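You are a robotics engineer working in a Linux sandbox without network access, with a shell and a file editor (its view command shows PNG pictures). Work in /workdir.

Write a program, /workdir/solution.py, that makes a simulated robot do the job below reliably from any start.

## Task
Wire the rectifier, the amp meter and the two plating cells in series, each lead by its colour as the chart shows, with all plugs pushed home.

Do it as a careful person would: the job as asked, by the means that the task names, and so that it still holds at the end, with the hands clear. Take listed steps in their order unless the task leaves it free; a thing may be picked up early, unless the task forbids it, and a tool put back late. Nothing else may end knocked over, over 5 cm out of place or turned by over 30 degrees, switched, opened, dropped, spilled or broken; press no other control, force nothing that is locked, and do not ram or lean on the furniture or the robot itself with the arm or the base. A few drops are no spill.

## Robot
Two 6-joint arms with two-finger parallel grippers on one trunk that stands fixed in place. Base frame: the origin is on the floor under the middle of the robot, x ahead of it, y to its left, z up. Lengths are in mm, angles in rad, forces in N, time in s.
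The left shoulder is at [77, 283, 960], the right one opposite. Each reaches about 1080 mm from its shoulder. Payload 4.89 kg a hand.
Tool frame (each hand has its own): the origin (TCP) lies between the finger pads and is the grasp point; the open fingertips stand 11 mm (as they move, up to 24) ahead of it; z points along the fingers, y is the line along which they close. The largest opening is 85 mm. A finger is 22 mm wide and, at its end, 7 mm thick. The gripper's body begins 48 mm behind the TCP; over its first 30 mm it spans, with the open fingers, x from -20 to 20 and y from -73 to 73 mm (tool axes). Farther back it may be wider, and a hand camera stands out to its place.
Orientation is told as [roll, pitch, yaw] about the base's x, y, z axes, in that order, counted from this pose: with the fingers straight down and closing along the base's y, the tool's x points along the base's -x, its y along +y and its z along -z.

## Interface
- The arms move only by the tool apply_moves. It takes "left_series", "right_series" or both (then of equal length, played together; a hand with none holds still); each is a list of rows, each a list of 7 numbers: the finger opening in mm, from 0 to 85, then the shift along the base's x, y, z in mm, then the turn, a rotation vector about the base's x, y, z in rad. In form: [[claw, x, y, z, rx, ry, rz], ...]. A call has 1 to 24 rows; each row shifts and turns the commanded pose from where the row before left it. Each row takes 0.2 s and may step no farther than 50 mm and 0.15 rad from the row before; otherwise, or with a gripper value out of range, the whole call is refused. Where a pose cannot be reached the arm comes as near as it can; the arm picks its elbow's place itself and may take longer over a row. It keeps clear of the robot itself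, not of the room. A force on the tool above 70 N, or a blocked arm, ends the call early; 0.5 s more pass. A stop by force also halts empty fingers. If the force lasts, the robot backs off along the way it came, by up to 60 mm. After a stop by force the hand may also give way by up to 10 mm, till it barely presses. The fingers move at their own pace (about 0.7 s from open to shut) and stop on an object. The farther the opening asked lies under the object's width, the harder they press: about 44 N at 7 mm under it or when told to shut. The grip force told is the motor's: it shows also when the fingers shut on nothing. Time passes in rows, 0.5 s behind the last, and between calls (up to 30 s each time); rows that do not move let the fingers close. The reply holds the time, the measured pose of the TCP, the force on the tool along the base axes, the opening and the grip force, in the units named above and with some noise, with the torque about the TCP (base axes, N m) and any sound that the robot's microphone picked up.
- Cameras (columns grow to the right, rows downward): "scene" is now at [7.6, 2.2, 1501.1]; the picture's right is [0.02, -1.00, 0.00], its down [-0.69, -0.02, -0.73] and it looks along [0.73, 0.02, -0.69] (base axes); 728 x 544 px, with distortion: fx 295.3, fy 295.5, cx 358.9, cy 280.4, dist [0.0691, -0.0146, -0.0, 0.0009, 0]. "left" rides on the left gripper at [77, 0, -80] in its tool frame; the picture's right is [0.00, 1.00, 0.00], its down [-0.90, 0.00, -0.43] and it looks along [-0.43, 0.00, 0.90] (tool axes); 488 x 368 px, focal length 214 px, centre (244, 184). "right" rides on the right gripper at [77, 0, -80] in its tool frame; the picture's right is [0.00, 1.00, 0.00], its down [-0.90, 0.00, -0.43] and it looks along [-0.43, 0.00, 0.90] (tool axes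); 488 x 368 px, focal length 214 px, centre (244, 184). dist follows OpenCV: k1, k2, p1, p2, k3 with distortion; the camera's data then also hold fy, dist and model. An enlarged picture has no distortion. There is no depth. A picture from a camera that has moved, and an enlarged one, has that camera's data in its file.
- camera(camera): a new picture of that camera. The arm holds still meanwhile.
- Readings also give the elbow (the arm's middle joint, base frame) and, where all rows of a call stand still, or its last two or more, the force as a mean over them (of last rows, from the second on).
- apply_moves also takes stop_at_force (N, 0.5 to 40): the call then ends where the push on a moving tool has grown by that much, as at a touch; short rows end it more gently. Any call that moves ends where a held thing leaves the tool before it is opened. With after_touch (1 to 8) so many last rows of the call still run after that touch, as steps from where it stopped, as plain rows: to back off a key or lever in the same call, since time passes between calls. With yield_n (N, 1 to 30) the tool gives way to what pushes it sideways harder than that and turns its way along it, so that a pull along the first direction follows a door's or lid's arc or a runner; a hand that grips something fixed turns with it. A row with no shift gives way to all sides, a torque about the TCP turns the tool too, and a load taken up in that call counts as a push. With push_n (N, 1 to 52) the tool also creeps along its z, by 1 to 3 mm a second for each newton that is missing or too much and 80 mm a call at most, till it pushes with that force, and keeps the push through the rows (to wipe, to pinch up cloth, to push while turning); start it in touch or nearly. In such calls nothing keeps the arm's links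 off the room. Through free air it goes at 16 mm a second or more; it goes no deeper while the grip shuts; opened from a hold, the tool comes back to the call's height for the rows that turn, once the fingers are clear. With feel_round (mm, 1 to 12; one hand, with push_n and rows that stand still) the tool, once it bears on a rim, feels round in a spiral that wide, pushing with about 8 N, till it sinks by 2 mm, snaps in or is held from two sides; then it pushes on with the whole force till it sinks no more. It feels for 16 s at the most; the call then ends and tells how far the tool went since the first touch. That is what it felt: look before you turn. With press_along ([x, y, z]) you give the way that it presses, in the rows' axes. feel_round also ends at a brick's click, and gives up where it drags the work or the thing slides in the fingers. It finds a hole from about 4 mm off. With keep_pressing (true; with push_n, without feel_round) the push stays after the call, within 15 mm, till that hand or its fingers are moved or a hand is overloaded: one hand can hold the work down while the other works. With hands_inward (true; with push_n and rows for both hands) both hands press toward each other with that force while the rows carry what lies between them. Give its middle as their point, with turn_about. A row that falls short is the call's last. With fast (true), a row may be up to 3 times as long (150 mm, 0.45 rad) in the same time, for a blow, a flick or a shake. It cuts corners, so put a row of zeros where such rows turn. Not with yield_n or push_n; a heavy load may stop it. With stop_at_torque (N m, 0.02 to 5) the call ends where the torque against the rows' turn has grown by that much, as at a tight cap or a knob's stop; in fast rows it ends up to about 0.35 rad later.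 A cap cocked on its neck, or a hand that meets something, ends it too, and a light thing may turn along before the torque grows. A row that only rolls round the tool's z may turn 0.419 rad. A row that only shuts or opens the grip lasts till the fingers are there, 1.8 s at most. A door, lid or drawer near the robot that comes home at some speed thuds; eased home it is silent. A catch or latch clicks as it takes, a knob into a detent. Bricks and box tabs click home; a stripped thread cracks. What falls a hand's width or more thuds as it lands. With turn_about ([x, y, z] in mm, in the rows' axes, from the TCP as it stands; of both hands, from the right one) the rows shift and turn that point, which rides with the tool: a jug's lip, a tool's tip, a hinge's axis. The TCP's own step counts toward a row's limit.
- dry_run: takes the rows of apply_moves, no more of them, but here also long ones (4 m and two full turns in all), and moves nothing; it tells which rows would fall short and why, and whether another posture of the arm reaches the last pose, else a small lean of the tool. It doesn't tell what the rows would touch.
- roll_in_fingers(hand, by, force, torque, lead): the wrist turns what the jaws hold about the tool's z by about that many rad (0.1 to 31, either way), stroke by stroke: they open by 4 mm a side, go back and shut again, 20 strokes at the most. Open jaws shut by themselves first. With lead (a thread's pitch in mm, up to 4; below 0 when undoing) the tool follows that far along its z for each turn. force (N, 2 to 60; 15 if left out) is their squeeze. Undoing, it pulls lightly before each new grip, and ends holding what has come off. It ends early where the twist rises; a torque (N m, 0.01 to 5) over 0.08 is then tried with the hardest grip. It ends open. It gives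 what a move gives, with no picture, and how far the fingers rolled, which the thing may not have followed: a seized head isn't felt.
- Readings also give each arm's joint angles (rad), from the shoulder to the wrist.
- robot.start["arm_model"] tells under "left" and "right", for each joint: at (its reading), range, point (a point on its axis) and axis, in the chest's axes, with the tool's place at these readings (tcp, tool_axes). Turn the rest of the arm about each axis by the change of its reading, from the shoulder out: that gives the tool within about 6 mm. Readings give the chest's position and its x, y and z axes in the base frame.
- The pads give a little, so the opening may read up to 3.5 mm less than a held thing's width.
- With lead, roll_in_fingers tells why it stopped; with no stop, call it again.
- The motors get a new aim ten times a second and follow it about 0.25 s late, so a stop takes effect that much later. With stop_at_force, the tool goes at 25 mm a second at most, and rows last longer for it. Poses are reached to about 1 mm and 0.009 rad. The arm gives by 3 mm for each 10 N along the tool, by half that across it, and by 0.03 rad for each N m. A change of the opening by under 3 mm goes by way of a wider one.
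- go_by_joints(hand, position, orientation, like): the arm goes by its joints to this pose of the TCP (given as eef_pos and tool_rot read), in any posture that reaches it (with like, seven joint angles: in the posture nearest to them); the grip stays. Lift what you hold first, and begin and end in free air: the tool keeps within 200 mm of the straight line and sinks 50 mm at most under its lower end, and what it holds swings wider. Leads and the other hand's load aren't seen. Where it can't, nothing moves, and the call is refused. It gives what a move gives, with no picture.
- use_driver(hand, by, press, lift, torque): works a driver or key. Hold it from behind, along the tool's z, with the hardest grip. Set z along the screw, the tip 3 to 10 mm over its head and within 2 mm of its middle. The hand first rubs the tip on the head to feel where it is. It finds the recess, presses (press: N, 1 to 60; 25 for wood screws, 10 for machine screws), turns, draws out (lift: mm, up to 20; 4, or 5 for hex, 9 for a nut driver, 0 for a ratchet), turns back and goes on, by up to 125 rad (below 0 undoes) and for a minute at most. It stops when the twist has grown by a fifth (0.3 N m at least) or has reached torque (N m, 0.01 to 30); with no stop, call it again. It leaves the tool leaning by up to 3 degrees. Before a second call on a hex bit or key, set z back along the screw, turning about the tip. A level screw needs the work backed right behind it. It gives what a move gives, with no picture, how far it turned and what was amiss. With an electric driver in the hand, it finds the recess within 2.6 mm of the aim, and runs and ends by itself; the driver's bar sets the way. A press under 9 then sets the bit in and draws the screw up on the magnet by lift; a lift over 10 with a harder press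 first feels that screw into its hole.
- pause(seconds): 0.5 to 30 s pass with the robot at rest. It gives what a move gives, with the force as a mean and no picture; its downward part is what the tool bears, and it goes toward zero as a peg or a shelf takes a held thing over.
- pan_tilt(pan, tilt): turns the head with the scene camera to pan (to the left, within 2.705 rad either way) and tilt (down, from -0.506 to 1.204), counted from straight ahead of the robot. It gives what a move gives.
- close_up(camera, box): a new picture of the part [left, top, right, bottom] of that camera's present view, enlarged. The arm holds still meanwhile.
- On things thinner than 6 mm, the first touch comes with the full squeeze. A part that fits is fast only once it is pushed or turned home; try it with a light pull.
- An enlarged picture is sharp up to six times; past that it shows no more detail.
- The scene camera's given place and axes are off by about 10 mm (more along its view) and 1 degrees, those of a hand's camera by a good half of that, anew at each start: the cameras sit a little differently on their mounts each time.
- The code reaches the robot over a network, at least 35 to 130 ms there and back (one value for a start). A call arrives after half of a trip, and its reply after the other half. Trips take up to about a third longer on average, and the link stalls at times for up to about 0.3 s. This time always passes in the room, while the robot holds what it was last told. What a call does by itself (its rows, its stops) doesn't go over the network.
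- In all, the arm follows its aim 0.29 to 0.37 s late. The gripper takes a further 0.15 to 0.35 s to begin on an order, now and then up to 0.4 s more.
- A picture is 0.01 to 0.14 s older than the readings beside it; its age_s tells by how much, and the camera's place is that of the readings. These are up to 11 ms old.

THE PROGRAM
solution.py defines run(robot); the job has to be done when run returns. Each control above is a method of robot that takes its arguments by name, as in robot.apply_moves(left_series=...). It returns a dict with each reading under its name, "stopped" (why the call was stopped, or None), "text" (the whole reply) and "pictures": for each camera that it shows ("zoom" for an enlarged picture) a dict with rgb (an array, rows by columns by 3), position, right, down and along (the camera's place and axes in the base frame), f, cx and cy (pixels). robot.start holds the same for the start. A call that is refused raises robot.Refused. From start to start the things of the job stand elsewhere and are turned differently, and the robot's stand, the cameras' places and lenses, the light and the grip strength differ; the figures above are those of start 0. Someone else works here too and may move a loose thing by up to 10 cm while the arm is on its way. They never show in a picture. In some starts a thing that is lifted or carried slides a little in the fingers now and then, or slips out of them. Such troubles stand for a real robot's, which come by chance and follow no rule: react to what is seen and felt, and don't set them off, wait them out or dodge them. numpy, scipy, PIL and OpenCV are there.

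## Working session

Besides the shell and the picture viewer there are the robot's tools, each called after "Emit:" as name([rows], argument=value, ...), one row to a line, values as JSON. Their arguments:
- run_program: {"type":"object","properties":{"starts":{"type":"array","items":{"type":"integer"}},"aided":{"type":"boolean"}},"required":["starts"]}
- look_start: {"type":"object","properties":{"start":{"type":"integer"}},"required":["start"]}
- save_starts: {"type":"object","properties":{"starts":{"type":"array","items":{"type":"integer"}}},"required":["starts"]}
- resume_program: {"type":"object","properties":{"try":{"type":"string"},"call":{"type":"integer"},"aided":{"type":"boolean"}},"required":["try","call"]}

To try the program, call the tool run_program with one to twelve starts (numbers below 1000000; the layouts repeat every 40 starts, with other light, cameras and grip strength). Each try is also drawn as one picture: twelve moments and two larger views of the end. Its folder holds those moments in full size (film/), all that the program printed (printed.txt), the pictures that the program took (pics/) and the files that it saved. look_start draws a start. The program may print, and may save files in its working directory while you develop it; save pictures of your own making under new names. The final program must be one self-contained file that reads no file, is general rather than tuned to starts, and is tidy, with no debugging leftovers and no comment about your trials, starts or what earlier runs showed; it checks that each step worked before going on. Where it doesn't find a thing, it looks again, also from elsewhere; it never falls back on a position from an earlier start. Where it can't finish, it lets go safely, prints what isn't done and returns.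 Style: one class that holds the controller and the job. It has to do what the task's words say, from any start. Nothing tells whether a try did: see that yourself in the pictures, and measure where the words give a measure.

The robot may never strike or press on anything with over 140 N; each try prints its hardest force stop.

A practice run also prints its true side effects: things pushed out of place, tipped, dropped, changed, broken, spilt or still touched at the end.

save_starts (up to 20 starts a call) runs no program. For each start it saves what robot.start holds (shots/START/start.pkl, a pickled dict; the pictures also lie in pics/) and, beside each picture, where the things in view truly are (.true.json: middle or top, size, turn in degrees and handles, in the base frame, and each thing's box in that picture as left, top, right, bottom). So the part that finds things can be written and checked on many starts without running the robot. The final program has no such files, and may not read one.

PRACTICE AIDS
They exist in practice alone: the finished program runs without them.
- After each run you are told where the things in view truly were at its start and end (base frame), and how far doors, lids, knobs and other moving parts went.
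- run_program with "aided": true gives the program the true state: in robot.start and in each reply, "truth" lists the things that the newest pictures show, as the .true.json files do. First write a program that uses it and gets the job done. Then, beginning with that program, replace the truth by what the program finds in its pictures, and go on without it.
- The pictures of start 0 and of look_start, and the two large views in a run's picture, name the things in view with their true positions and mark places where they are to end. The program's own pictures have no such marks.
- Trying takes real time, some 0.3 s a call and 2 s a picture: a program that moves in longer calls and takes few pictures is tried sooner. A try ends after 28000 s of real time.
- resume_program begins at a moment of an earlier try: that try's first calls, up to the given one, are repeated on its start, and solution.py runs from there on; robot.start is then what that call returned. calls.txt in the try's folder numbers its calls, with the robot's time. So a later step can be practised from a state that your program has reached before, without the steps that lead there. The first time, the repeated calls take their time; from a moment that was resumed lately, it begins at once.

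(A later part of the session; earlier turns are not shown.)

```bash
cd /workdir && sed -n 1,420p dev/core.py
```

```text
"""Wire the rectifier, the amp meter and the two plating cells in series.

Lengths are in mm, angles in rad, forces in N.  A "view" is a picture with its
camera's data; a plug's pose is the middle of its body and its axes (the columns
are: along the pin, to the left, up).
"""
from collections import Counter

import cv2
import numpy as np
from scipy.optimize import least_squares
from scipy.spatial.transform import Rotation

UP = np.array([0.0, 0.0, 1.0])
LEFT, RIGHT = 1, -1

# The chart: the two sockets, as (box, side of its face), that each lead joins.
CHART = {
    "red": (("rectifier", RIGHT), ("amp meter", LEFT)),         # PLUS - IN
    "yellow": (("amp meter", RIGHT), ("copper cell", LEFT)),    # OUT - ANODE
    "blue": (("copper cell", RIGHT), ("nickel cell", LEFT)),    # CATHODE - ANODE
    "black": (("rectifier", LEFT), ("nickel cell", RIGHT)),     # MINUS - CATHODE
}
# Each box: width, height, side of its red socket, tint of its face (log R/G, log B/G).
BOXES = {
    "rectifier": (160, 118, RIGHT, (-0.01, -0.01)),
    "amp meter": (120, 108, LEFT, (0.04, -0.15)),
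    "copper cell": (135, 123, LEFT, (-0.31, 0.21)),
    "nickel cell": (135, 123, LEFT, (-0.33, -0.17)),
}
BOX_DEPTH = 100
BENCH_HEIGHT = 740.0            # nominal; measured before any grasp
SOCKET_HEIGHT = 45.5            # over the bench
SOCKET_OFFSET = 32.0            # from the middle of the face
SOCKET_RADIUS = 11.0

PLUG_HALF = 6.0                 # half the width of the square body
PLUG_FRONT = 14.0               # from the middle of the body to its ends
PLUG_TIP = 31.0                 # from the middle of the body to the tip of the pin
PLUG_SEAT = 15.3                # from the middle of the body to the face, when it is home
PLUG_DIAGONAL = 16.9
CABLE_GAP = 1.0                 # the least that the fingers read when they hold a cable
EDGE_BIAS = 0.35                # pixels by which a plug's edges seem to lie too far in

GRASP_TILT = 0.35               # the hand leans back from the boxes by this much
GRASP_REACH = np.array([-0.5, 0.0, 23.5])   # where a held plug sits, in the tool's axes
GRASP_OPENING = 28.0
TOOL_DOWN = np.diag([-1.0, 1.0, -1.0])
PARK = {"left": (540, 430, 1050), "right": (540, -430, 1050)}
CLEAR_HEIGHT = 175.0            # of the TCP over the bench, to pass over the boxes
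TAUT_HEIGHT = 290.0             # a lead that hangs on a finger is taut before the TCP is this high
WIDEST_YAW = 2.0                # of the hand, either way

CARRY_GUARD = 6.0               # a box begins to slide at a little more than this
SNAG_GUARD = 3.0
HOME_PUSH = 15.0
HARDEST_PUSH = 34.0
SEATED_GAP = 2.0                # the most that a plug may seem to stand out when it is home


# ---------------------------------------------------------------- geometry

def ahead(yaw):
    return np.array([np.cos(yaw), np.sin(yaw), 0.0])


def beside(yaw):
    return np.array([-np.sin(yaw), np.cos(yaw), 0.0])


def wrap(angle):
    return (angle + np.pi) % (2 * np.pi) - np.pi


def beyond_play(vector, play):
    """What is left of a vector when its length is lessened by `play`."""
    return vector * max(1 - play / max(np.linalg.norm(vector), 1e-9), 0)


def turned(vector):
    return Rotation.from_rotvec(vector).as_matrix()


def tool_axes(yaw, tilt, roll=0.0):
    """Axes of a hand that faces `yaw`, its fingers leaning ahead by `tilt`."""
    return Rotation.from_euler("xyz", [roll, -tilt, yaw]).as_matrix() @ TOOL_DOWN


def tool_angles(axes):
    roll, pitch, yaw = Rotation.from_matrix(axes @ TOOL_DOWN).as_euler("xyz")
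    return np.array([yaw, -pitch, roll])


def socket_place(face, side):
    return face["middle"] + side * SOCKET_OFFSET * beside(face["yaw"])


# ---------------------------------------------------------------- pictures

def make_view(picture, mount):
    """The picture with its camera's pose corrected by `mount` (shift and turn)."""
    axes = np.array([picture["right"], picture["down"], picture["along"]], float)
    return {"picture": picture, "eye": picture["position"] + mount[:3] @ axes,
            "axes": turned(mount[3:]).T @ axes, "f": picture["f"],
            "centre": np.array([picture["cx"], picture["cy"]]), "layers": {}}


def project(view, points):
    local = (points - view["eye"]) @ view["axes"].T
    return local[..., :2] / np.maximum(local[..., 2:], 1.0) * view["f"] + view["centre"]


def pixel_size(view, point):
    return float((point - view["eye"]) @ view["axes"][2]) / view["f"]


def layer(view, name):
    """A picture that is high where the named colour is; made of logs, so that
    its steps depend neither on the exposure nor on the colour cast."""
    layers = view["layers"]
    if not layers:
        rgb = cv2.GaussianBlur(view["picture"]["rgb"].astype(np.float32), (0, 0), 0.6)
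        red, green, blue = cv2.split(np.log(rgb + 10))
        top = np.maximum(np.maximum(red, green), blue)
        chroma = top - np.minimum(np.minimum(red, green), blue)
        layers.update(red=np.maximum(red - green, 0), yellow=np.maximum(green - blue, 0),
                      blue=np.maximum(blue - green, 0) * 1.4,
                      black=-top - np.maximum(chroma - 0.25, 0),
                      brass=(red + green) / 2 - blue, socket=-green,
                      warm=red - green, cool=blue - green)
    return layers[name]


def sample(view, name, points):
    """The layer's values at these points in space; NaN outside the picture."""
    pixels = (project(view, points) - 0.5).astype(np.float32).reshape(-1, 2)
    count = len(pixels)
    grid = np.resize(pixels, (count // 1024 + 1, 1024, 2))
    values = cv2.remap(layer(view, name), grid, None, cv2.INTER_LINEAR,
                       borderMode=cv2.BORDER_CONSTANT, borderValue=float("nan"))
    return values.ravel()[:count].reshape(points.shape[:-1])


def without_others(view, colour, points):
    """The view with this colour's layer counted from its usual value at these points, and with the
    leads of other colours painted over by what lies beside them."""
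    rises = {name: layer(view, name) - np.nanmedian(sample(view, name, points)) for name in CHART}
    own = np.fmax(rises.pop(colour), -0.1)
    covered = np.any([rise > (0.8 if name == "black" else 0.3) for name, rise in rises.items()], 0)
    clear = cv2.erode((~covered | (own > 0.5)).astype(np.float32), np.ones((3, 3)))
    blur = 2.2 / pixel_size(view, points.reshape(-1, 3).mean(0))
    fill = cv2.GaussianBlur(own * clear, (0, 0), blur) / (cv2.GaussianBlur(clear, (0, 0), blur) + 0.01)
    return dict(view, layers=dict(view["layers"], **{colour: np.where(clear > 0, own, fill)}))


def contrast(view, name, points, normals, gap, clear=0.3):
    """From -1 to 1: how clearly the layer falls outward across these edge points."""
    fall = sample(view, name, points - gap * normals) - sample(view, name, points + gap * normals)
    return np.tanh(np.nan_to_num(fall) / clear)


def edge_offsets(view, name, points, normals, reach):
    """How far along its normal the steepest fall lies from each point, and its weight."""
    size = pixel_size(view, points.mean(0))
    offsets = np.linspace(-reach, reach, 2 * int(np.clip(2 * reach / size, 4, 30)) + 1)
    line = points[:, None] + offsets[:, None] * normals[:, None]
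    gap = max(0.8 * size, 0.2) * normals[:, None]
    fall = np.nan_to_num(sample(view, name, line - gap) - sample(view, name, line + gap))
    rows = np.arange(len(points))
    best = (fall * (1 - 0.4 * (offsets / reach) ** 2)).argmax(1)
    inner = np.clip(best, 1, len(offsets) - 2)
    before, at, after = (fall[rows, inner + k] for k in (-1, 0, 1))
    fine = np.clip((before - after) / np.minimum(2 * (before - 2 * at + after), -1e-6), -1, 1)
    weights = np.clip(at / 0.25, 0, 1) * (best == inner)
    return offsets[inner] + fine * (offsets[1] - offsets[0]), weights


def robust_step(jacobian, offsets, weights, noise, prior, spread):
    """The change that best explains the offsets, ignoring those that do not agree."""
    step = np.zeros(jacobian.shape[1])
    for scale in (8, 4, 2, 1.5, 1.5):
        trust = weights / (1 + ((offsets - jacobian @ step) / (scale * noise)) ** 2) / noise ** 2
        step = np.linalg.solve(jacobian.T * trust @ jacobian + np.diag(1 / spread ** 2),
                               jacobian.T @ (trust * offsets) + prior / spread ** 2)
    return step


def level_grid(low, high, z, step):
    xs, ys = np.arange(low[0], high[0], step), np.arange(low[1], high[1], step)
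    return np.stack(np.broadcast_arrays(xs[:, None], ys[None, :], z), -1).astype(np.float32)


def peaks(score, size, least, count):
    """Indices of the highest local maxima of a map, the highest first."""
    score = score.astype(np.float32)
    tops = np.argwhere((score >= cv2.dilate(score, np.ones((size, size)))) & (score > least))
    found = []
    for top in sorted(tops, key=lambda index: -score[tuple(index)]):
        if all(np.abs(top - other).max() > size // 2 for other in found):
            found.append(top)
        if len(found) == count:
            break
    return [tuple(top) for top in found]


# ---------------------------------------------------------------- sockets

def spokes(yaw, count, start=0.0, end=2 * np.pi):
    """Directions in a face that looks against `yaw`."""
    angles = start + (end - start) * (np.arange(count) + 0.5) / count
    return np.cos(angles)[:, None] * beside(yaw) + np.sin(angles)[:, None] * UP


def fit_disc(view, centre, yaw):
    """Refine a socket's disc.  Gives its middle, kept at its height, and the share of its
    upper rim that fits (a plug hides the lower one)."""
    normals = spokes(yaw, 48)
    jacobian = np.column_stack([normals @ beside(yaw), normals[:, 2], np.ones(len(normals))])
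    noise = max(0.25 * pixel_size(view, centre), 0.12)
    middle, radius = centre.astype(float), SOCKET_RADIUS
    for reach in (3.5, 2.0, 1.2):
        offsets, weights = edge_offsets(view, "socket", middle + radius * normals, normals, reach)
        step = robust_step(jacobian, offsets, weights, noise,
                           np.array([0, 0, SOCKET_RADIUS - radius]), np.array([5, 5, 0.1]))
        middle = middle + step[0] * beside(yaw) + step[1] * UP
        radius += step[2]
    fits = weights * (np.abs(offsets - jacobian @ step) < 2 * noise + 0.15)
    quality = float(0.8 * fits[:24].mean() + 0.2 * fits[24:].mean())
    ray = middle - view["eye"]
    return view["eye"] + ray * (centre[2] - view["eye"][2]) / ray[2], quality


def find_faces(view, low, high, z, slack):
    """Box faces in an area: a red and a black disc side by side at height z."""
    grid = level_grid(low, high, z, 2.5)
    score = np.zeros(grid.shape[:2], np.float32)
    for normal in spokes(0.0, 16).astype(np.float32):
        score += contrast(view, "socket", grid + SOCKET_RADIUS * normal, normal, 2.8) / 16
    discs = [fit_disc(view, grid[index], 0.0) for index in peaks(score, 7, 0.42, 40)]
    faces = [fit_face(view, *pair) for middle, quality in discs if quality > 0.3
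             for pair in ((partner(view, middle, LEFT), middle), (middle, partner(view, middle, RIGHT)))]
    return [face for face in faces
            if face["quality"] > 0.6 and face["red_side"] and face["misfit"] < slack]


def partner(view, disc, side):
    """Where on this side of a disc its face's other disc most likely is, told by the upper rim."""
    yaws, spans = np.arange(-0.6, 0.61, 0.03), 2 * SOCKET_OFFSET + np.arange(-4, 5, 2)
    places = np.array([disc + side * span * beside(yaw) for yaw in yaws for span in spans])
    normals = np.repeat([spokes(yaw, 16, 0, np.pi) for yaw in yaws], len(spans), 0)
    return places[contrast(view, "socket", places[:, None] + SOCKET_RADIUS * normals, normals, 1.6).mean(1).argmax()]


def fit_face(view, left, right):
    for _ in range(2):
        yaw = np.arctan2(right[0] - left[0], left[1] - right[1])
        (left, left_fit), (right, right_fit) = (fit_disc(view, p, yaw) for p in (left, right))
    yaw = np.arctan2(right[0] - left[0], left[1] - right[1])
    middle = (left + right) / 2
    plain = middle + np.linspace(-15, 15, 7)[:, None] * beside(yaw)
    tint = np.array([np.median(sample(view, name, plain)) for name in ("warm", "cool")])
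    rim = 8.7 * spokes(yaw, 9, 0.3, np.pi - 0.3)
    redness = [np.median(sample(view, "warm", disc + rim)) for disc in (left, right)]
    red_side = int(np.sign(redness[0] - redness[1])) if abs(redness[0] - redness[1]) > 0.25 else 0
    return {"middle": middle, "yaw": yaw, "quality": min(left_fit, right_fit), "tint": tint,
            "red_side": red_side, "pixels": project(view, np.array([left, right])),
            "misfit": abs(np.linalg.norm(left - right) - 2 * SOCKET_OFFSET)}


def name_faces(faces, known):
    """Tell the boxes apart by their sockets and tints, and by where they last stood."""
    costs = []
    for number, face in enumerate(faces):
        for name, (_, _, red_side, tint) in BOXES.items():
            cost = np.linalg.norm(face["tint"] - tint)
            if face["red_side"] != red_side or not cost < 0.36:
                continue
            if name in known:
                moved = np.linalg.norm(face["middle"] - known[name]["middle"])
                if moved > 135:
                    continue
                cost += moved / 300
            costs.append((cost - face["quality"] / 2, name, number))
    named, taken = {}, set()
    for _, name, number in sorted(costs):
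        if name not in named and number not in taken:
            named[name] = faces[number]
            taken.add(number)
    return named


def fit_mount(sightings, faces):
    """A camera's error on its mount, from sockets seen in several pictures.

    Gives the mount, the faces as they fit best, and the misfit of each sighting.
    """
    names = sorted({name for _, name, _ in sightings})
    spread = np.array([6, 6, 6, 0.012, 0.012, 0.012])

    def unpack(x):
        return {name: {"middle": np.array([x[7 + 3 * k], x[8 + 3 * k], x[6]]), "yaw": x[9 + 3 * k]}
                for k, name in enumerate(names)}

    def misfit(x):
        placed = unpack(x)
        return np.array([project(make_view(picture, x[:6]),
                                 np.array([socket_place(placed[name], side) for side in (LEFT, RIGHT)]))
                         - pixels for picture, name, pixels in sightings]).reshape(-1, 4)

    start = np.concatenate([np.zeros(6), [faces[names[0]]["middle"][2]]]
                           + [[*faces[name]["middle"][:2], faces[name]["yaw"]] for name in names])
    fit = least_squares(lambda x: np.append(misfit(x), 0.2 * x[:6] / spread), start,
                        loss="soft_l1", f_scale=0.3, x_scale="jac")
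    return fit.x[:6], unpack(fit.x), np.abs(misfit(fit.x)).max(1)


# ---------------------------------------------------------------- plugs

def turned_part(*rings):
    """Corner points of a round part, from (place along the plug, radius) pairs."""
    return np.vstack([x * ahead(0) + radius * spokes(0.0, 16) for x, radius in rings])


def rounded_body(radius):
    signs = np.array([[x, y, z] for x in (-1, 0, 1) for y in (-1, 0, 1) for z in (-1, 0, 1)
                      if x or y or z], float)
    ball = radius * signs / np.linalg.norm(signs, axis=1, keepdims=True)
    corners = signs[np.all(signs != 0, 1)] * (np.array([PLUG_FRONT, PLUG_HALF, PLUG_HALF]) - radius)
    return np.vstack([corner + ball[np.all(ball * corner >= 0, 1)] for corner in corners])


PLUG_PARTS = {
    "body": rounded_body(1.45),
    "sleeve": turned_part((-PLUG_FRONT, 4.3), (-24.6, 2.8)),
    "cable": turned_part((-23.0, 2.2), (-34.0, 2.2)),
    "pin": turned_part((PLUG_FRONT, 2.0), (28.2, 2.0), (29.6, 1.4), (30.2, 0.3)),
}


def plug_axes(yaw, pitch=0.0, roll=0.0):
    return Rotation.from_euler("xyz", [roll, -pitch, yaw]).as_matrix()


def plug_angles(axes):
    """Yaw, pitch (pin up) and roll; the square body repeats every quarter turn."""
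    roll, pitch, yaw = Rotation.from_matrix(axes).as_euler("xyz")
    return yaw, -pitch, wrap(4 * roll) / 4


def resting_height(roll, pitch=0.0):
    """The height of a lying plug's middle; steeply pitched, it rests on its pin."""
    half = (PLUG_HALF - 1) * (abs(np.cos(roll)) + abs(np.sin(roll))) + 1
    return max(half * np.cos(pitch) + (PLUG_FRONT - 1) * abs(np.sin(pitch)), 1 - (PLUG_TIP - 1) * np.sin(pitch))


def alike(plug, other, within):
    """Whether two sightings put a plug in about the same pose."""
    return (np.linalg.norm(plug["centre"] - other["centre"]) < within
            and plug["axes"][:, 0] @ other["axes"][:, 0] > 0.8)


def outline(view, centre, axes, spacing):
    """Points on a plug's silhouette, their outward normals, and whether each is on the pin."""
    rims = {}
    for part, corners in PLUG_PARTS.items():
        points = centre + corners @ axes.T
        pixels = project(view, points).astype(np.float32)
        order = cv2.convexHull(pixels, returnPoints=False).ravel()
        rims[part] = points[order], pixels[order]
    size = pixel_size(view, centre)
    found = []
    for part in ("body", "sleeve", "pin"):
        points, pixels = rims[part]
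        spans = np.roll(points, -1, 0) - points
        ends = np.cumsum(np.linalg.norm(np.roll(pixels, -1, 0) - pixels, axis=1)) * size
        starts = np.append(0, ends[:-1])
        marks = np.arange(spacing / 2, ends[-1], spacing)
        edge = np.searchsorted(ends, marks)
        along = points[edge] + spans[edge] * ((marks - starts[edge]) / (ends - starts)[edge])[:, None]
        normals = np.cross(spans[edge], along - view["eye"])
        normals /= np.linalg.norm(normals, axis=1, keepdims=True)
        normals *= np.sign(np.sum(normals * (along - points.mean(0)), 1))[:, None]
        outside = project(view, along + 0.7 * normals)
        free = np.all([beyond(rims[other][1], outside) for other in rims if other != part], 0)
        found.append((along[free], normals[free], np.full(free.sum(), part == "pin")))
    return tuple(np.concatenate(column) for column in zip(*found))


def beyond(hull, pixels):
    """Which of the pixels lie outside a convex outline (as cv2.convexHull orders it)."""
    spans = np.roll(hull, -1, 0) - hull
    to = pixels[..., None, :] - hull
    return (spans[:, 0] * to[..., 1] - spans[:, 1] * to[..., 0]).min(-1) < 0


def plug_score(view, colour, points, normals, on_pin, gap, full=0.75):
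    """From 0 to 1: how well an outline (or each of a stack of them) lies on a plug
    whose colour stands out by `full`."""
    body = contrast(view, colour, points[..., ~on_pin, :], normals[~on_pin], gap, 0.4 * full).mean(-1)
    if not on_pin.any():
        return 0.9 * body
    return 0.8 * body + 0.2 * contrast(view, "brass", points[..., on_pin, :], normals[on_pin], gap).mean(-1)


def fit_plug(view, colour, centre, axes, expect, reaches, keep=None):
    """Refine a plug's pose on its outline.

    `expect(centre, axes)` gives six directions of change (shift and turn, as columns),
    how far along each the likely pose lies, and how firmly.  `keep` picks outline points.
    Gives the pose and, from 0 to 1, how well each point of the outline fits.
    """
    for reach in reaches:
        size = pixel_size(view, centre)
        noise = 0.25 * size + 0.1
        points, normals, on_pin = outline(view, centre, axes, max(size, 0.4))
        used = np.ones(len(points), bool) if keep is None else keep(points, normals, on_pin)
        rows = []
        for name, part in ((colour, used & ~on_pin), ("brass", used & on_pin)):
            if part.any():
                at, out = points[part], normals[part]
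```

```bash
cd /workdir && sed -n 420,900p dev/core.py
```

```text
                at, out = points[part], normals[part]
                offsets, weights = edge_offsets(view, name, at, out, max(reach, 2 * size))
                rows.append((np.hstack([out, np.cross(at - centre, out)]), offsets + EDGE_BIAS * size, weights))
        if not rows:
            return centre, axes, np.zeros(1)
        jacobian, offsets, weights = (np.concatenate(part) for part in zip(*rows))
        ways, prior, spread = expect(centre, axes)
        step = ways @ robust_step(jacobian @ ways, offsets, weights / 5, noise, prior, spread)
        centre, axes = centre + step[:3], turned(step[3:]) @ axes
    return centre, axes, weights * (np.abs(offsets - jacobian @ step) < 2 * noise + 0.1)


def both_ways(axes):
    return np.kron(np.eye(2), axes)


def lying_on(bench, likely_pitch):
    """What to expect of a plug on the bench."""
    def expect(centre, axes):
        yaw, pitch, roll = plug_angles(axes)
        prior = [0, 0, bench + resting_height(roll, pitch) - centre[2], 0, pitch - likely_pitch, 0]
        spread = [10, 10, 0.3, 0.15, 0.015 + abs(likely_pitch) / 3, 0.5]
        return both_ways(plug_axes(yaw)), np.array(prior), np.array(spread)
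    return expect


def find_plugs(view, colour, low, high, bench, covers, count):
    """Plugs of one colour lying in an area, the clearest first; `covers` are outlines to skip."""
    grid = level_grid(low, high, bench + PLUG_HALF, 1.5)
    if np.isnan(sample(view, colour, grid)).all():
        return []
    painted = without_others(view, colour, grid)
    flat = np.fmax(sample(painted, colour, grid), 0)
    core = cv2.erode(flat, cv2.getStructuringElement(cv2.MORPH_ELLIPSE, (5, 5)))
    ground = cv2.morphologyEx(flat, cv2.MORPH_OPEN, np.ones((19, 19)))
    lump = cv2.GaussianBlur(np.maximum(core - ground, 0), (0, 0), 2.5)
    spots = [grid[index].astype(float) for index in peaks(lump, 17, 0.12, 60)]
    spots = [spot for spot in spots if all(beyond(cover, project(view, spot)) for cover in covers)]
    plugs = []
    for spot in spots[:count]:
        plug = settle_plug(painted, colour, spot, bench)
        if 0.4 < plug["score"] < 0.85:
            plug = max(plug, settle_plug(view, colour, spot, bench), key=lambda fit: fit["score"])
        if plug["score"] > 0.4:
            plugs.append(plug)
    plugs.sort(key=lambda plug: -plug["score"])
    return [plug for k, plug in enumerate(plugs)
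            if all(np.linalg.norm(plug["centre"] - other["centre"]) > 11 for other in plugs[:k])]


def standing_out(view, colour, spot):
    """The layer's value round a spot, and by how much a plug at the spot rises over that."""
    around = sample(view, colour, spot + level_grid((-20, -20), (20.1, 20.1), 0, 2.0))
    if np.isnan(around[10, 10]):
        return 0.0, 0.75
    ground = np.nanmedian(around)
    return ground, max(np.nanmax(around[7:14, 7:14]) - ground, 0.75)


def settle_plug(view, colour, spot, bench):
    """The plug pose that best explains a lump of its colour: level, or else with its rear end
    held up by its lead."""
    _, full = standing_out(view, colour, spot)
    shifts = level_grid((-16, -6), (16.1, 6.1), 0, 2.0).reshape(-1, 3)

    def guess(yaw, pitch):
        ray = spot - view["eye"]
        middle = view["eye"] + ray * (bench + resting_height(0, pitch) - view["eye"][2]) / ray[2]
        points, normals, on_pin = outline(view, middle, plug_axes(yaw, pitch), 2.2)
        moved = shifts @ plug_axes(yaw).T
        scores = plug_score(view, colour, points + moved[:, None], normals, on_pin, 2.2, full)
        return scores.max(), yaw, middle + moved[scores.argmax()]

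    def refine(start, pitch, roll):
        centre, axes, _ = fit_plug(view, colour, start[2], plug_axes(start[1], pitch, roll),
                                   lying_on(bench, pitch), (3.5, 2.5, 2.0, 1.5))
        return {"colour": colour, "centre": centre, "axes": axes,
                "score": plug_likeness(view, colour, centre, axes) - 0.07 * (pitch < 0)}

    guesses = sorted((guess(yaw, 0.0) for yaw in np.arange(-np.pi, np.pi, np.pi / 15)), key=lambda other: -other[0])
    best = guesses[0]
    rival = next(other for other in guesses if abs(wrap(other[1] - best[1])) > 1.2)
    plugs = [refine(best, 0.0, 0.0), refine(best, 0.0, np.pi / 4), refine(rival, 0.0, 0.0)]
    level = max(plugs, key=lambda plug: plug["score"])
    if 0.4 < level["score"] < 0.82:
        yaws = plug_angles(level["axes"])[0] + np.arange(-2, 3) * 0.17
        for pitch in (-0.3, -0.55):
            start = max((guess(yaw, pitch) for yaw in yaws), key=lambda other: other[0])
            plugs += [refine(start, pitch, roll) for roll in (-0.4, 0.4)]
    return max(plugs, key=lambda plug: plug["score"])


def plug_likeness(view, colour, centre, axes):
    """From 0 to 1: how well a plug at this pose explains the picture, with its edges, its
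    sleeve and its filled body."""
    ground, full = standing_out(view, colour, centre)
    gap = max(1.4 * pixel_size(view, centre), 1.2)
    edges = plug_score(view, colour, *outline(view, centre, axes, 1.0), gap, full)
    behind, before = (sample(view, colour, centre + np.linspace(*span, 5)[:, None] * axes[:, 0]).mean()
                      for span in ((-18, -28), (24, 36)))
    top = sample(view, colour, centre + level_grid((-12, -4.5), (12.1, 4.6), PLUG_HALF / 2, 1.5) @ axes.T)
    filled = np.clip(np.nan_to_num(top - ground) / (0.6 * full), 0, 1).mean()
    return float((0.8 * edges + 0.2 * np.tanh(np.nan_to_num(behind - before) / (0.4 * full))) * (1 + filled) / 2)


def fit_held(view, colour, tool, opening):
    """The pose of the plug between the fingers of a hand at `tool`, and how well it fits."""
    place, hand = tool
    fingers = [cv2.convexHull(project(view, place + np.array(
        [[x, side * y, z] for x in (-11, 11) for y in (opening / 2, 20) for z in (-14, 24)])
        @ hand.T).astype(np.float32))[:, 0] for side in (LEFT, RIGHT)]

    def clear_of_fingers(points, normals, _):
        outside = project(view, points + 0.6 * normals)
        return beyond(fingers[0], outside) & beyond(fingers[1], outside)

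    level = hand @ tool_axes(0, GRASP_TILT).T
    usual = place + hand @ GRASP_REACH

    def between_pads(centre, axes):
        ways = np.column_stack([axes[:, 0], hand[:, 1], np.cross(axes[:, 0], hand[:, 1])])
        prior = np.append((usual - centre) @ ways, np.cross(axes[:, 0], level[:, 0]) @ ways)
        return both_ways(ways), prior, np.array([4, 1.0, 3, 0.1, 0.15, 0.03])

    def likelihood(fit):
        centre, axes, fits = fit
        strangeness = np.linalg.norm(centre - usual) / 8 + np.linalg.norm(axes[:, 0] - level[:, 0]) / 0.35
        return fits.sum() * fits.mean() * (1 - 0.08 * strangeness)

    shifts = np.array([[x, 0, z] for x in np.arange(-10, 10.1, 1) for z in np.arange(-7, 7.1, 1)])
    near = np.linalg.norm(shifts, axis=1) < 2.5
    shifts = shifts @ level.T
    roll = np.pi / 4 - np.arccos(np.clip(opening / PLUG_DIAGONAL, 0, 1))
    guesses = []
    for pitch in np.arange(-6, 7) * 0.07:
        for turn in (roll, -roll) if opening > 2 * PLUG_HALF + 0.6 else (0.0,):
            axes = level @ plug_axes(0, pitch, turn)
            points, normals, on_pin = outline(view, usual, axes, 0.8)
            used = clear_of_fingers(points, normals, on_pin)
            scores = plug_score(view, colour, points[used] + shifts[:, None], normals[used], on_pin[used], 0.8)
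            guesses.append((usual + shifts[scores.argmax()], axes))
            if abs(pitch) < 0.15:
                guesses.append((usual + shifts[near][scores[near].argmax()], axes))
    return max((fit_plug(view, colour, centre, axes, between_pads, (2.0, 1.2, 0.7, 0.5), clear_of_fingers)
                for centre, axes in guesses), key=likelihood)


def seated_gap(view, colour, socket, yaw):
    """How far the plug of this colour stands out of a socket; infinite if there is none.

    It is told from the plug's rear half, which shows against the plain bench.
    """
    along = ahead(yaw)
    home = socket - PLUG_SEAT * along
    view = without_others(view, colour, level_grid(home - (35, 25, 0), home + (-5, 25, 0), home[2], 2.0))
    gaps = np.arange(-3.0, PLUG_TIP - PLUG_FRONT, 0.5)
    guesses = []
    for roll in np.arange(-1, 3) * np.pi / 8:
        for swing in (-0.06, 0, 0.06):
            axes = plug_axes(yaw + swing, 0, roll)
            centre = socket - PLUG_SEAT * axes[:, 0]
            points, normals, _ = outline(view, centre, axes, 0.6)
            rear = (points - centre) @ along < 0
            points, normals = points[rear], normals[rear]
            fits = contrast(view, colour, points - gaps[:, None, None] * along, normals, 0.8)
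            scores = np.average(fits, 1, 1 + 4 * (normals @ along) ** 2)
            guesses.append((scores.max(), centre - gaps[scores.argmax()] * along, axes))
    score, centre, axes = max(guesses, key=lambda guess: guess[0])
    if score < 0.45:
        return np.inf

    def in_socket(centre, axes):
        ways = plug_axes(yaw)
        prior = np.append((home - centre) @ ways, np.cross(axes[:, 0], along) @ ways)
        return both_ways(ways), prior, np.array([20, 1.0, 0.05, 0.5, 0.005, 0.05])

    centre, _, _ = fit_plug(view, colour, centre, axes, in_socket, (1.2, 0.8),
                            lambda points, normals, on_pin: (points - centre) @ along < 0)
    return float((home - centre) @ along)


def fit_head_mount(view, seen, faces):
    """The head camera's error on its mount, from sockets whose places are known."""
    places = np.array([socket_place(faces[name], side) for name in seen for side in (LEFT, RIGHT)])
    pixels = np.concatenate([face["pixels"] for face in seen.values()])
    spread = np.array([8, 8, 8, 0.015, 0.015, 0.015])
    return least_squares(
        lambda x: np.append(project(make_view(view["picture"], x), places) - pixels, 0.7 * x / spread),
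        np.zeros(6), loss="cauchy", f_scale=2.0, x_scale=spread).x


# ---------------------------------------------------------------- room for the hand

def box_block(name, face, bench):
    """A box as a block: its middle, axes and half sizes."""
    width, height = BOXES[name][:2]
    middle = np.array([*face["middle"][:2], bench + height / 2]) + BOX_DEPTH / 2 * ahead(face["yaw"])
    return middle, plug_axes(face["yaw"]), np.array([BOX_DEPTH, width, height]) / 2


def plug_blocks(plug):
    """A plug as two blocks: its body, and its pin and sleeve."""
    axes = plug_axes(plug_angles(plug["axes"])[0])
    return [(plug["centre"], axes, np.array(half)) for half in ((PLUG_FRONT, 6.5, 7.0), (PLUG_TIP, 3.0, 4.0))]


def finger_blocks(place, axes, opening):
    return [(place + axes @ (0, side * (opening / 2 + 16), -12), axes, np.array([13, 17, 37]))
            for side in (LEFT, RIGHT)]


def block_outline(view, block):
    middle, axes, half = block
    corners = np.array([[x, y, z] for x in (-1, 1) for y in (-1, 1) for z in (-1, 1)]) * half
    return cv2.convexHull(project(view, middle + corners @ axes.T).astype(np.float32))[:, 0]


def hand_points(opening):
    """Points on the fingers, the gripper's body and its camera, in the tool's axes."""
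    inner = opening / 2
    slabs = [((-11, 11), (inner, inner + 7), 24), ((-11, 11), (inner, inner + 7), 8),
             ((-11, 11), (inner, inner + 10), -8), ((-15, 15), (inner, inner + 28), -25),
             ((-20, 20), (0, 68), -48), ((-20, 20), (0, 68), -78), ((-42, 42), (0, 45), -85),
             ((-45, 45), (0, 45), -125), ((-45, 45), (0, 45), -170),
             ((55, 100), (0, 28), -60), ((55, 100), (0, 28), -105)]
    return np.array([[x, side * y, z] for xs, ys, z in slabs for x in np.linspace(*xs, 4)
                     for y in np.linspace(*ys, 3) for side in (LEFT, RIGHT)])


def clearance(points, blocks):
    """The least distance to the blocks as these points come straight down to their places."""
    least = np.inf
    for middle, axes, half in blocks:
        local = (points - middle) @ axes
        local[:, :2] = np.abs(local[:, :2])
        outside = local - half
        distances = np.linalg.norm(np.maximum(outside, 0), axis=1) + np.minimum(outside.max(1), 0)
        least = min(least, distances.min())
    return least


def hanging_course(face, side, other):
    """Points under a lead that hangs from this socket, as far as it bends round toward `other`."""
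    socket, back = socket_place(face, side), -ahead(face["yaw"])
    span = (other - socket) @ beside(face["yaw"])
    inward, radius = np.sign(span) * beside(face["yaw"]), min(abs(span) / 2, 110)
    return np.array([socket + far * back for far in np.arange(25, 95, 7)]
                    + [socket + 95 * back + radius * (np.sin(angle) * back + (1 - np.cos(angle)) * inward)
                       for angle in np.linspace(0, np.pi / 2, 14)])


def distance_to(points, place):
    """The level distance to the nearest of the points."""
    return min((np.linalg.norm((point - place)[:2]) for point in points), default=np.inf)


def nearness(points, place):
    """From 0 to 1: how much something at these points would be in the way of fingers at `place`."""
    return np.clip((48 - distance_to(points, place)) / 26, 0, 1)


def plan_grasp(plug, boxes, others, tried):
    """The best way to take a lying plug with the hand clear of the boxes and other plugs;
    `tried` counts the ways that have failed.

    Only a `fit` grasp can insert the plug; another serves to lay it elsewhere.  With a `slide`
    the fingers come down behind the plug and move up along it, nudging a neighbour aside.
    """
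    yaw, pitch, roll = plug_angles(plug["axes"])
    bottom = plug["centre"][2] - resting_height(roll, pitch)
    ways = [(True, skew, GRASP_TILT + np.clip(pitch, -0.4, 0.3), back, slide, 12 * abs(skew) + back / 2 + slide / 7)
            for skew in (0, -0.3, 0.3) for back, slide in ((0, 0), (6, 0), (0, 28), (0, 40))]
    ways += [(False, turn + skew, tilt, back, 0, 20 + 6 * abs(skew) + 8 * abs(tilt - GRASP_TILT) + back / 9)
             for turn in (0, np.pi) for tilt in (0, GRASP_TILT, 0.7)
             for skew, back in ((0, 0), (0, 27), (-0.6, 27), (0.6, 27))]
    grasps = []
    for way, (fit, turn, tilt, back, slide, cost) in enumerate(ways):
        heading, slide = wrap(yaw + turn), slide * ahead(yaw)
        axes = tool_axes(heading, tilt)
        for opening in (GRASP_OPENING, 20.0) if abs(np.sin(turn)) < 0.1 else (GRASP_OPENING,):
            points = np.vstack([hand_points(opening), hand_points(0)]) @ axes.T
            place = plug["centre"] - back * plug["axes"][:, 0] - axes @ GRASP_REACH
            place[2] = max(bottom + 1.4 - points[:, 2].min(), place[2] - 3)
            room = clearance(np.vstack([place + points, place - slide + points]), boxes) - 8
            landing, touching = (max(1 - clearance(at + points, others), 0) for at in (place - slide, place))
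            grasps.append({"place": place, "axes": axes, "opening": opening, "slide": slide, "fit": fit,
                           "way": way, "width": 10 if back < PLUG_FRONT else CABLE_GAP, "room": room,
                           "cost": cost + (GRASP_OPENING - opening) / 8 + 12 * tried[way] + 6 * max(-room, 0)
                           + 5 * landing + touching + 30 * max(abs(heading) - WIDEST_YAW, 0)})
    return min(grasps, key=lambda grasp: grasp["cost"])


def overhang(hanging, place, plug, aside=0.0):
    """By how much the fingers at `place` and the plug's pin are too near the hanging leads."""
    pin = min(distance_to(hanging, plug["centre"] + aside + far * plug["axes"][:, 0]) for far in (15, PLUG_TIP))
    return max(32 - distance_to(hanging, place + aside), 20 - pin)


def way_out(grasp, plug, hanging, blocks, toward):
    """The level step from a grasp to where the fingers and the plug are clear of the hanging leads."""
    fingers = grasp["place"] + 14 * UP + hand_points(0) @ grasp["axes"].T
    toward = toward / np.linalg.norm(toward)
    return min((far * ahead(angle) for far in (0, 10, 20, 30, 40) for angle in np.arange(12) * np.pi / 6),
               key=lambda aside: max(overhang(hanging, grasp["place"], plug, aside), 0)
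               + 0.25 * np.linalg.norm(aside) - 0.1 * aside @ toward
               + 4 * max(6 - clearance(np.vstack([fingers + aside / 2, fingers + aside]), blocks), 0))


# ---------------------------------------------------------------- the job

class Wiring:
    """The controller and the job.  A step that fails raises RuntimeError; the job then lets
    go, looks afresh and tries again."""

    def __init__(self, robot):
        self.robot = robot
        self.state = dict(robot.start)
        self.opening = {hand: float(self.state[hand + "_finger_gap"]) for hand in PARK}
        self.mounts = {camera: np.zeros(6) for camera in ("scene", *PARK)}
        self.bench = dict.fromkeys(self.mounts, BENCH_HEIGHT)   # as each camera measures it
        self.head_picture = robot.start["pictures"]["scene"]
        self.start_poses = {hand: self.pose(hand) for hand in PARK}
        self.faces = {}         # box -> where its face is
        self.hands = {}         # box -> the hand that serves it
        self.colours = {socket: colour for colour, sockets in CHART.items() for socket in sockets}
        self.gaps = {}          # socket with a plug in it -> how far that stands off the face
        self.pressed = set()    # the sockets whose plugs were felt to go home
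        self.lying = []         # the plugs seen on the bench
        self.refuted = []       # where a plug was seen, but a hand got none
        self.misses = 0         # searches that found no plug
        self.failures = Counter()                               # by socket
        self.tried = {socket: Counter() for socket in self.colours}     # the grasps that failed
        self.among_leads = set()    # the hands that have been down, and may have caught a lead
        self.lay_at = None      # the tool's pose for setting down the held plug

    # ------------------------------------------------------------ moving

    def call(self, control, **arguments):
        reply = getattr(self.robot, control)(**arguments)
        self.state.update(reply)
        return reply

    def pose(self, hand):
        axes = Rotation.from_euler("xyz", self.state[hand + "_tool_rot"]).as_matrix() @ TOOL_DOWN
        return np.array(self.state[hand + "_eef_pos"], float), axes

    def load(self, hand):
        """The force and the torque (N mm) on the tool."""
        return np.array([self.state[hand + "_contact_force"], self.state[hand + "_moment"]]) * [[1], [1000]]

    def row(self, hand, shift=(0, 0, 0), turn=(0, 0, 0)):
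        return [min(self.opening[hand], 85.0), *map(float, shift), *map(float, turn)]

    def play(self, hand, rows, **options):
        """Run rows; False if they were stopped."""
        return not any(self.call("apply_moves", **{hand + "_series": rows[first:first + 24]},
                                 **options)["stopped"] for first in range(0, len(rows), 24))

    def move(self, hand, place, axes=None, guard=None):
        """Go straight to a pose and settle; False if stopped or short.  `guard` is the force
        to stop at.  The hand turns by way of facing ahead, never round the back."""
        last = tool_angles(self.pose(hand)[1] if axes is None else axes)
        for _ in range(2):
            here, now = self.pose(hand)
            first = tool_angles(now)
            count = int(max(np.linalg.norm(place - here) / 40, np.abs(last - first).sum() / 0.14)) + 1
            steps = [tool_axes(*angles) for angles in np.linspace(first, last, count + 1)]
            rows = [self.row(hand, (place - here) / count, Rotation.from_matrix(after @ before.T).as_rotvec())
                    for before, after in zip(steps, steps[1:])]
            if not self.play(hand, rows + [self.row(hand)], **({"stop_at_force": guard} if guard else {})):
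                return False
            short = np.linalg.norm(self.pose(hand)[0] - place)
            if short < 2.5 or (guard and np.linalg.norm(self.load(hand)[0]) > guard):
                break
        return short < 4

    def grip(self, hand, opening):
        self.opening[hand] = float(opening)
        self.play(hand, [self.row(hand)])

    def holding(self, hand, width=CABLE_GAP):
        return self.opening[hand] == 0 and self.state[hand + "_finger_gap"] > width

    def over_bench(self, hand, place, height):
        return np.append(place[:2], self.bench[hand] + height)

    def withdraw(self, hand):
        """Take the empty hand up out of the leads.  Opened wide, it sheds one that it has caught."""
        here = self.pose(hand)[0]
        for back, left in ((0, 0), (0, 0), (25, 0), (40, -40), (40, 40), (90, -70), (90, 70)):
            spot = here + (-back, left, 0)
            self.move(hand, self.over_bench(hand, spot, 140), guard=CARRY_GUARD - 1)
            place, axes = self.pose(hand)
            if self.state["stopped"] and clearance(place + hand_points(85) @ axes.T, sum(self.blocks(hand), [])) < 10:
                continue
            self.grip(hand, 85)
            self.move(hand, self.over_bench(hand, spot - 50 * ahead(0), TAUT_HEIGHT), guard=SNAG_GUARD)
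            if not self.state["stopped"]:
                self.among_leads.discard(hand)
                return
        raise RuntimeError("something holds the %s hand down" % hand)

    def rise(self, hand):
        """Take the hand up till it is clear of the boxes and the leads."""
        here = self.pose(hand)[0]
        if hand in self.among_leads:
            self.withdraw(hand)
        elif here[2] < self.bench[hand] + CLEAR_HEIGHT - 10:
            self.move(hand, self.over_bench(hand, here, CLEAR_HEIGHT))

    def travel(self, hand, place, axes):
        """Bring the empty hand to a pose, or as near as it reaches, from above."""
        self.rise(hand)
        over = np.append(place[:2], max(place[2], self.bench[hand] + CLEAR_HEIGHT))
        self.move(hand, over, axes)
        if over[2] > place[2] and not self.state["stopped"]:
            self.move(hand, place, axes, guard=15)
        if self.state["stopped"]:
            raise RuntimeError("the %s hand met something on its way" % hand)

    def carry(self, hand, place, axes=None):
        arrived = self.move(hand, place, axes, CARRY_GUARD)
        if not self.holding(hand):
            raise RuntimeError("the plug slipped out of the fingers")
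        if not arrived:
            raise RuntimeError("the plug or its lead was held back")

    def park(self, hand):
        if np.linalg.norm(self.pose(hand)[0] - PARK[hand]) > 10:
            self.rise(hand)
            self.move(hand, np.array(PARK[hand], float), tool_axes(0, 0))

    # ------------------------------------------------------------ looking

    def look(self, camera, points=None):
        """A new view; given points, it is enlarged to the part that holds them."""
        if points is None:
            picture = self.call("camera", camera=camera)["pictures"][camera]
        else:
            whole = self.head_picture if camera == "scene" else self.hand_picture(camera)
            pixels = project(make_view(whole, self.mounts[camera]), np.array(points))
            box = np.clip([pixels.min(0), pixels.max(0) + 1], 0, whole["rgb"].shape[1::-1])
            picture = self.call("close_up", camera=camera, box=box.astype(int).ravel().tolist())["pictures"]["zoom"]
        return make_view(picture, self.mounts[camera])

    def hand_picture(self, hand):
        """The hand's first picture, with its camera's data moved to where the hand is now."""
        picture = self.robot.start["pictures"][hand]
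        (start, start_axes), (place, axes) = self.start_poses[hand], self.pose(hand)
        turn = axes @ start_axes.T
        return dict(picture, position=place + turn @ (picture["position"] - start),
                    **{name: turn @ picture[name] for name in ("right", "down", "along")})

    def overview(self, low, high):
        """This part of the bench from the head."""
        return self.look("scene", [[x, y, BENCH_HEIGHT + z] for x in (low[0], high[0])
                                   for y in (low[1], high[1]) for z in (0, 80)])

    def turn_head(self, pan, tilt):
        self.call("pan_tilt", pan=pan, tilt=tilt)
        self.call("pause", seconds=0.5)
        self.head_picture = self.look("scene")["picture"]

    def see_faces(self, camera, view, low, high, slack=2.5):
        faces = find_faces(view, low, high, self.bench[camera] + SOCKET_HEIGHT, slack)
        return name_faces(faces, self.faces)

    def work_area(self, front, back, sides):
        middles = np.array([face["middle"][:2] for face in self.faces.values()])
        return middles.min(0) - (front, sides), middles.max(0) + (back, sides)

    def seated_plug(self, socket):
        face = self.faces[socket[0]]
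        return {"centre": socket_place(face, socket[1]) - (PLUG_SEAT + self.gaps[socket]) * ahead(face["yaw"]),
                "axes": plug_axes(face["yaw"])}

    def blocks(self, camera):
        """What stands on the bench: the boxes and the plugs in their sockets."""
        return ([box_block(name, face, self.bench[camera]) for name, face in self.faces.items()],
                [block for socket in self.gaps for block in plug_blocks(self.seated_plug(socket))])
```

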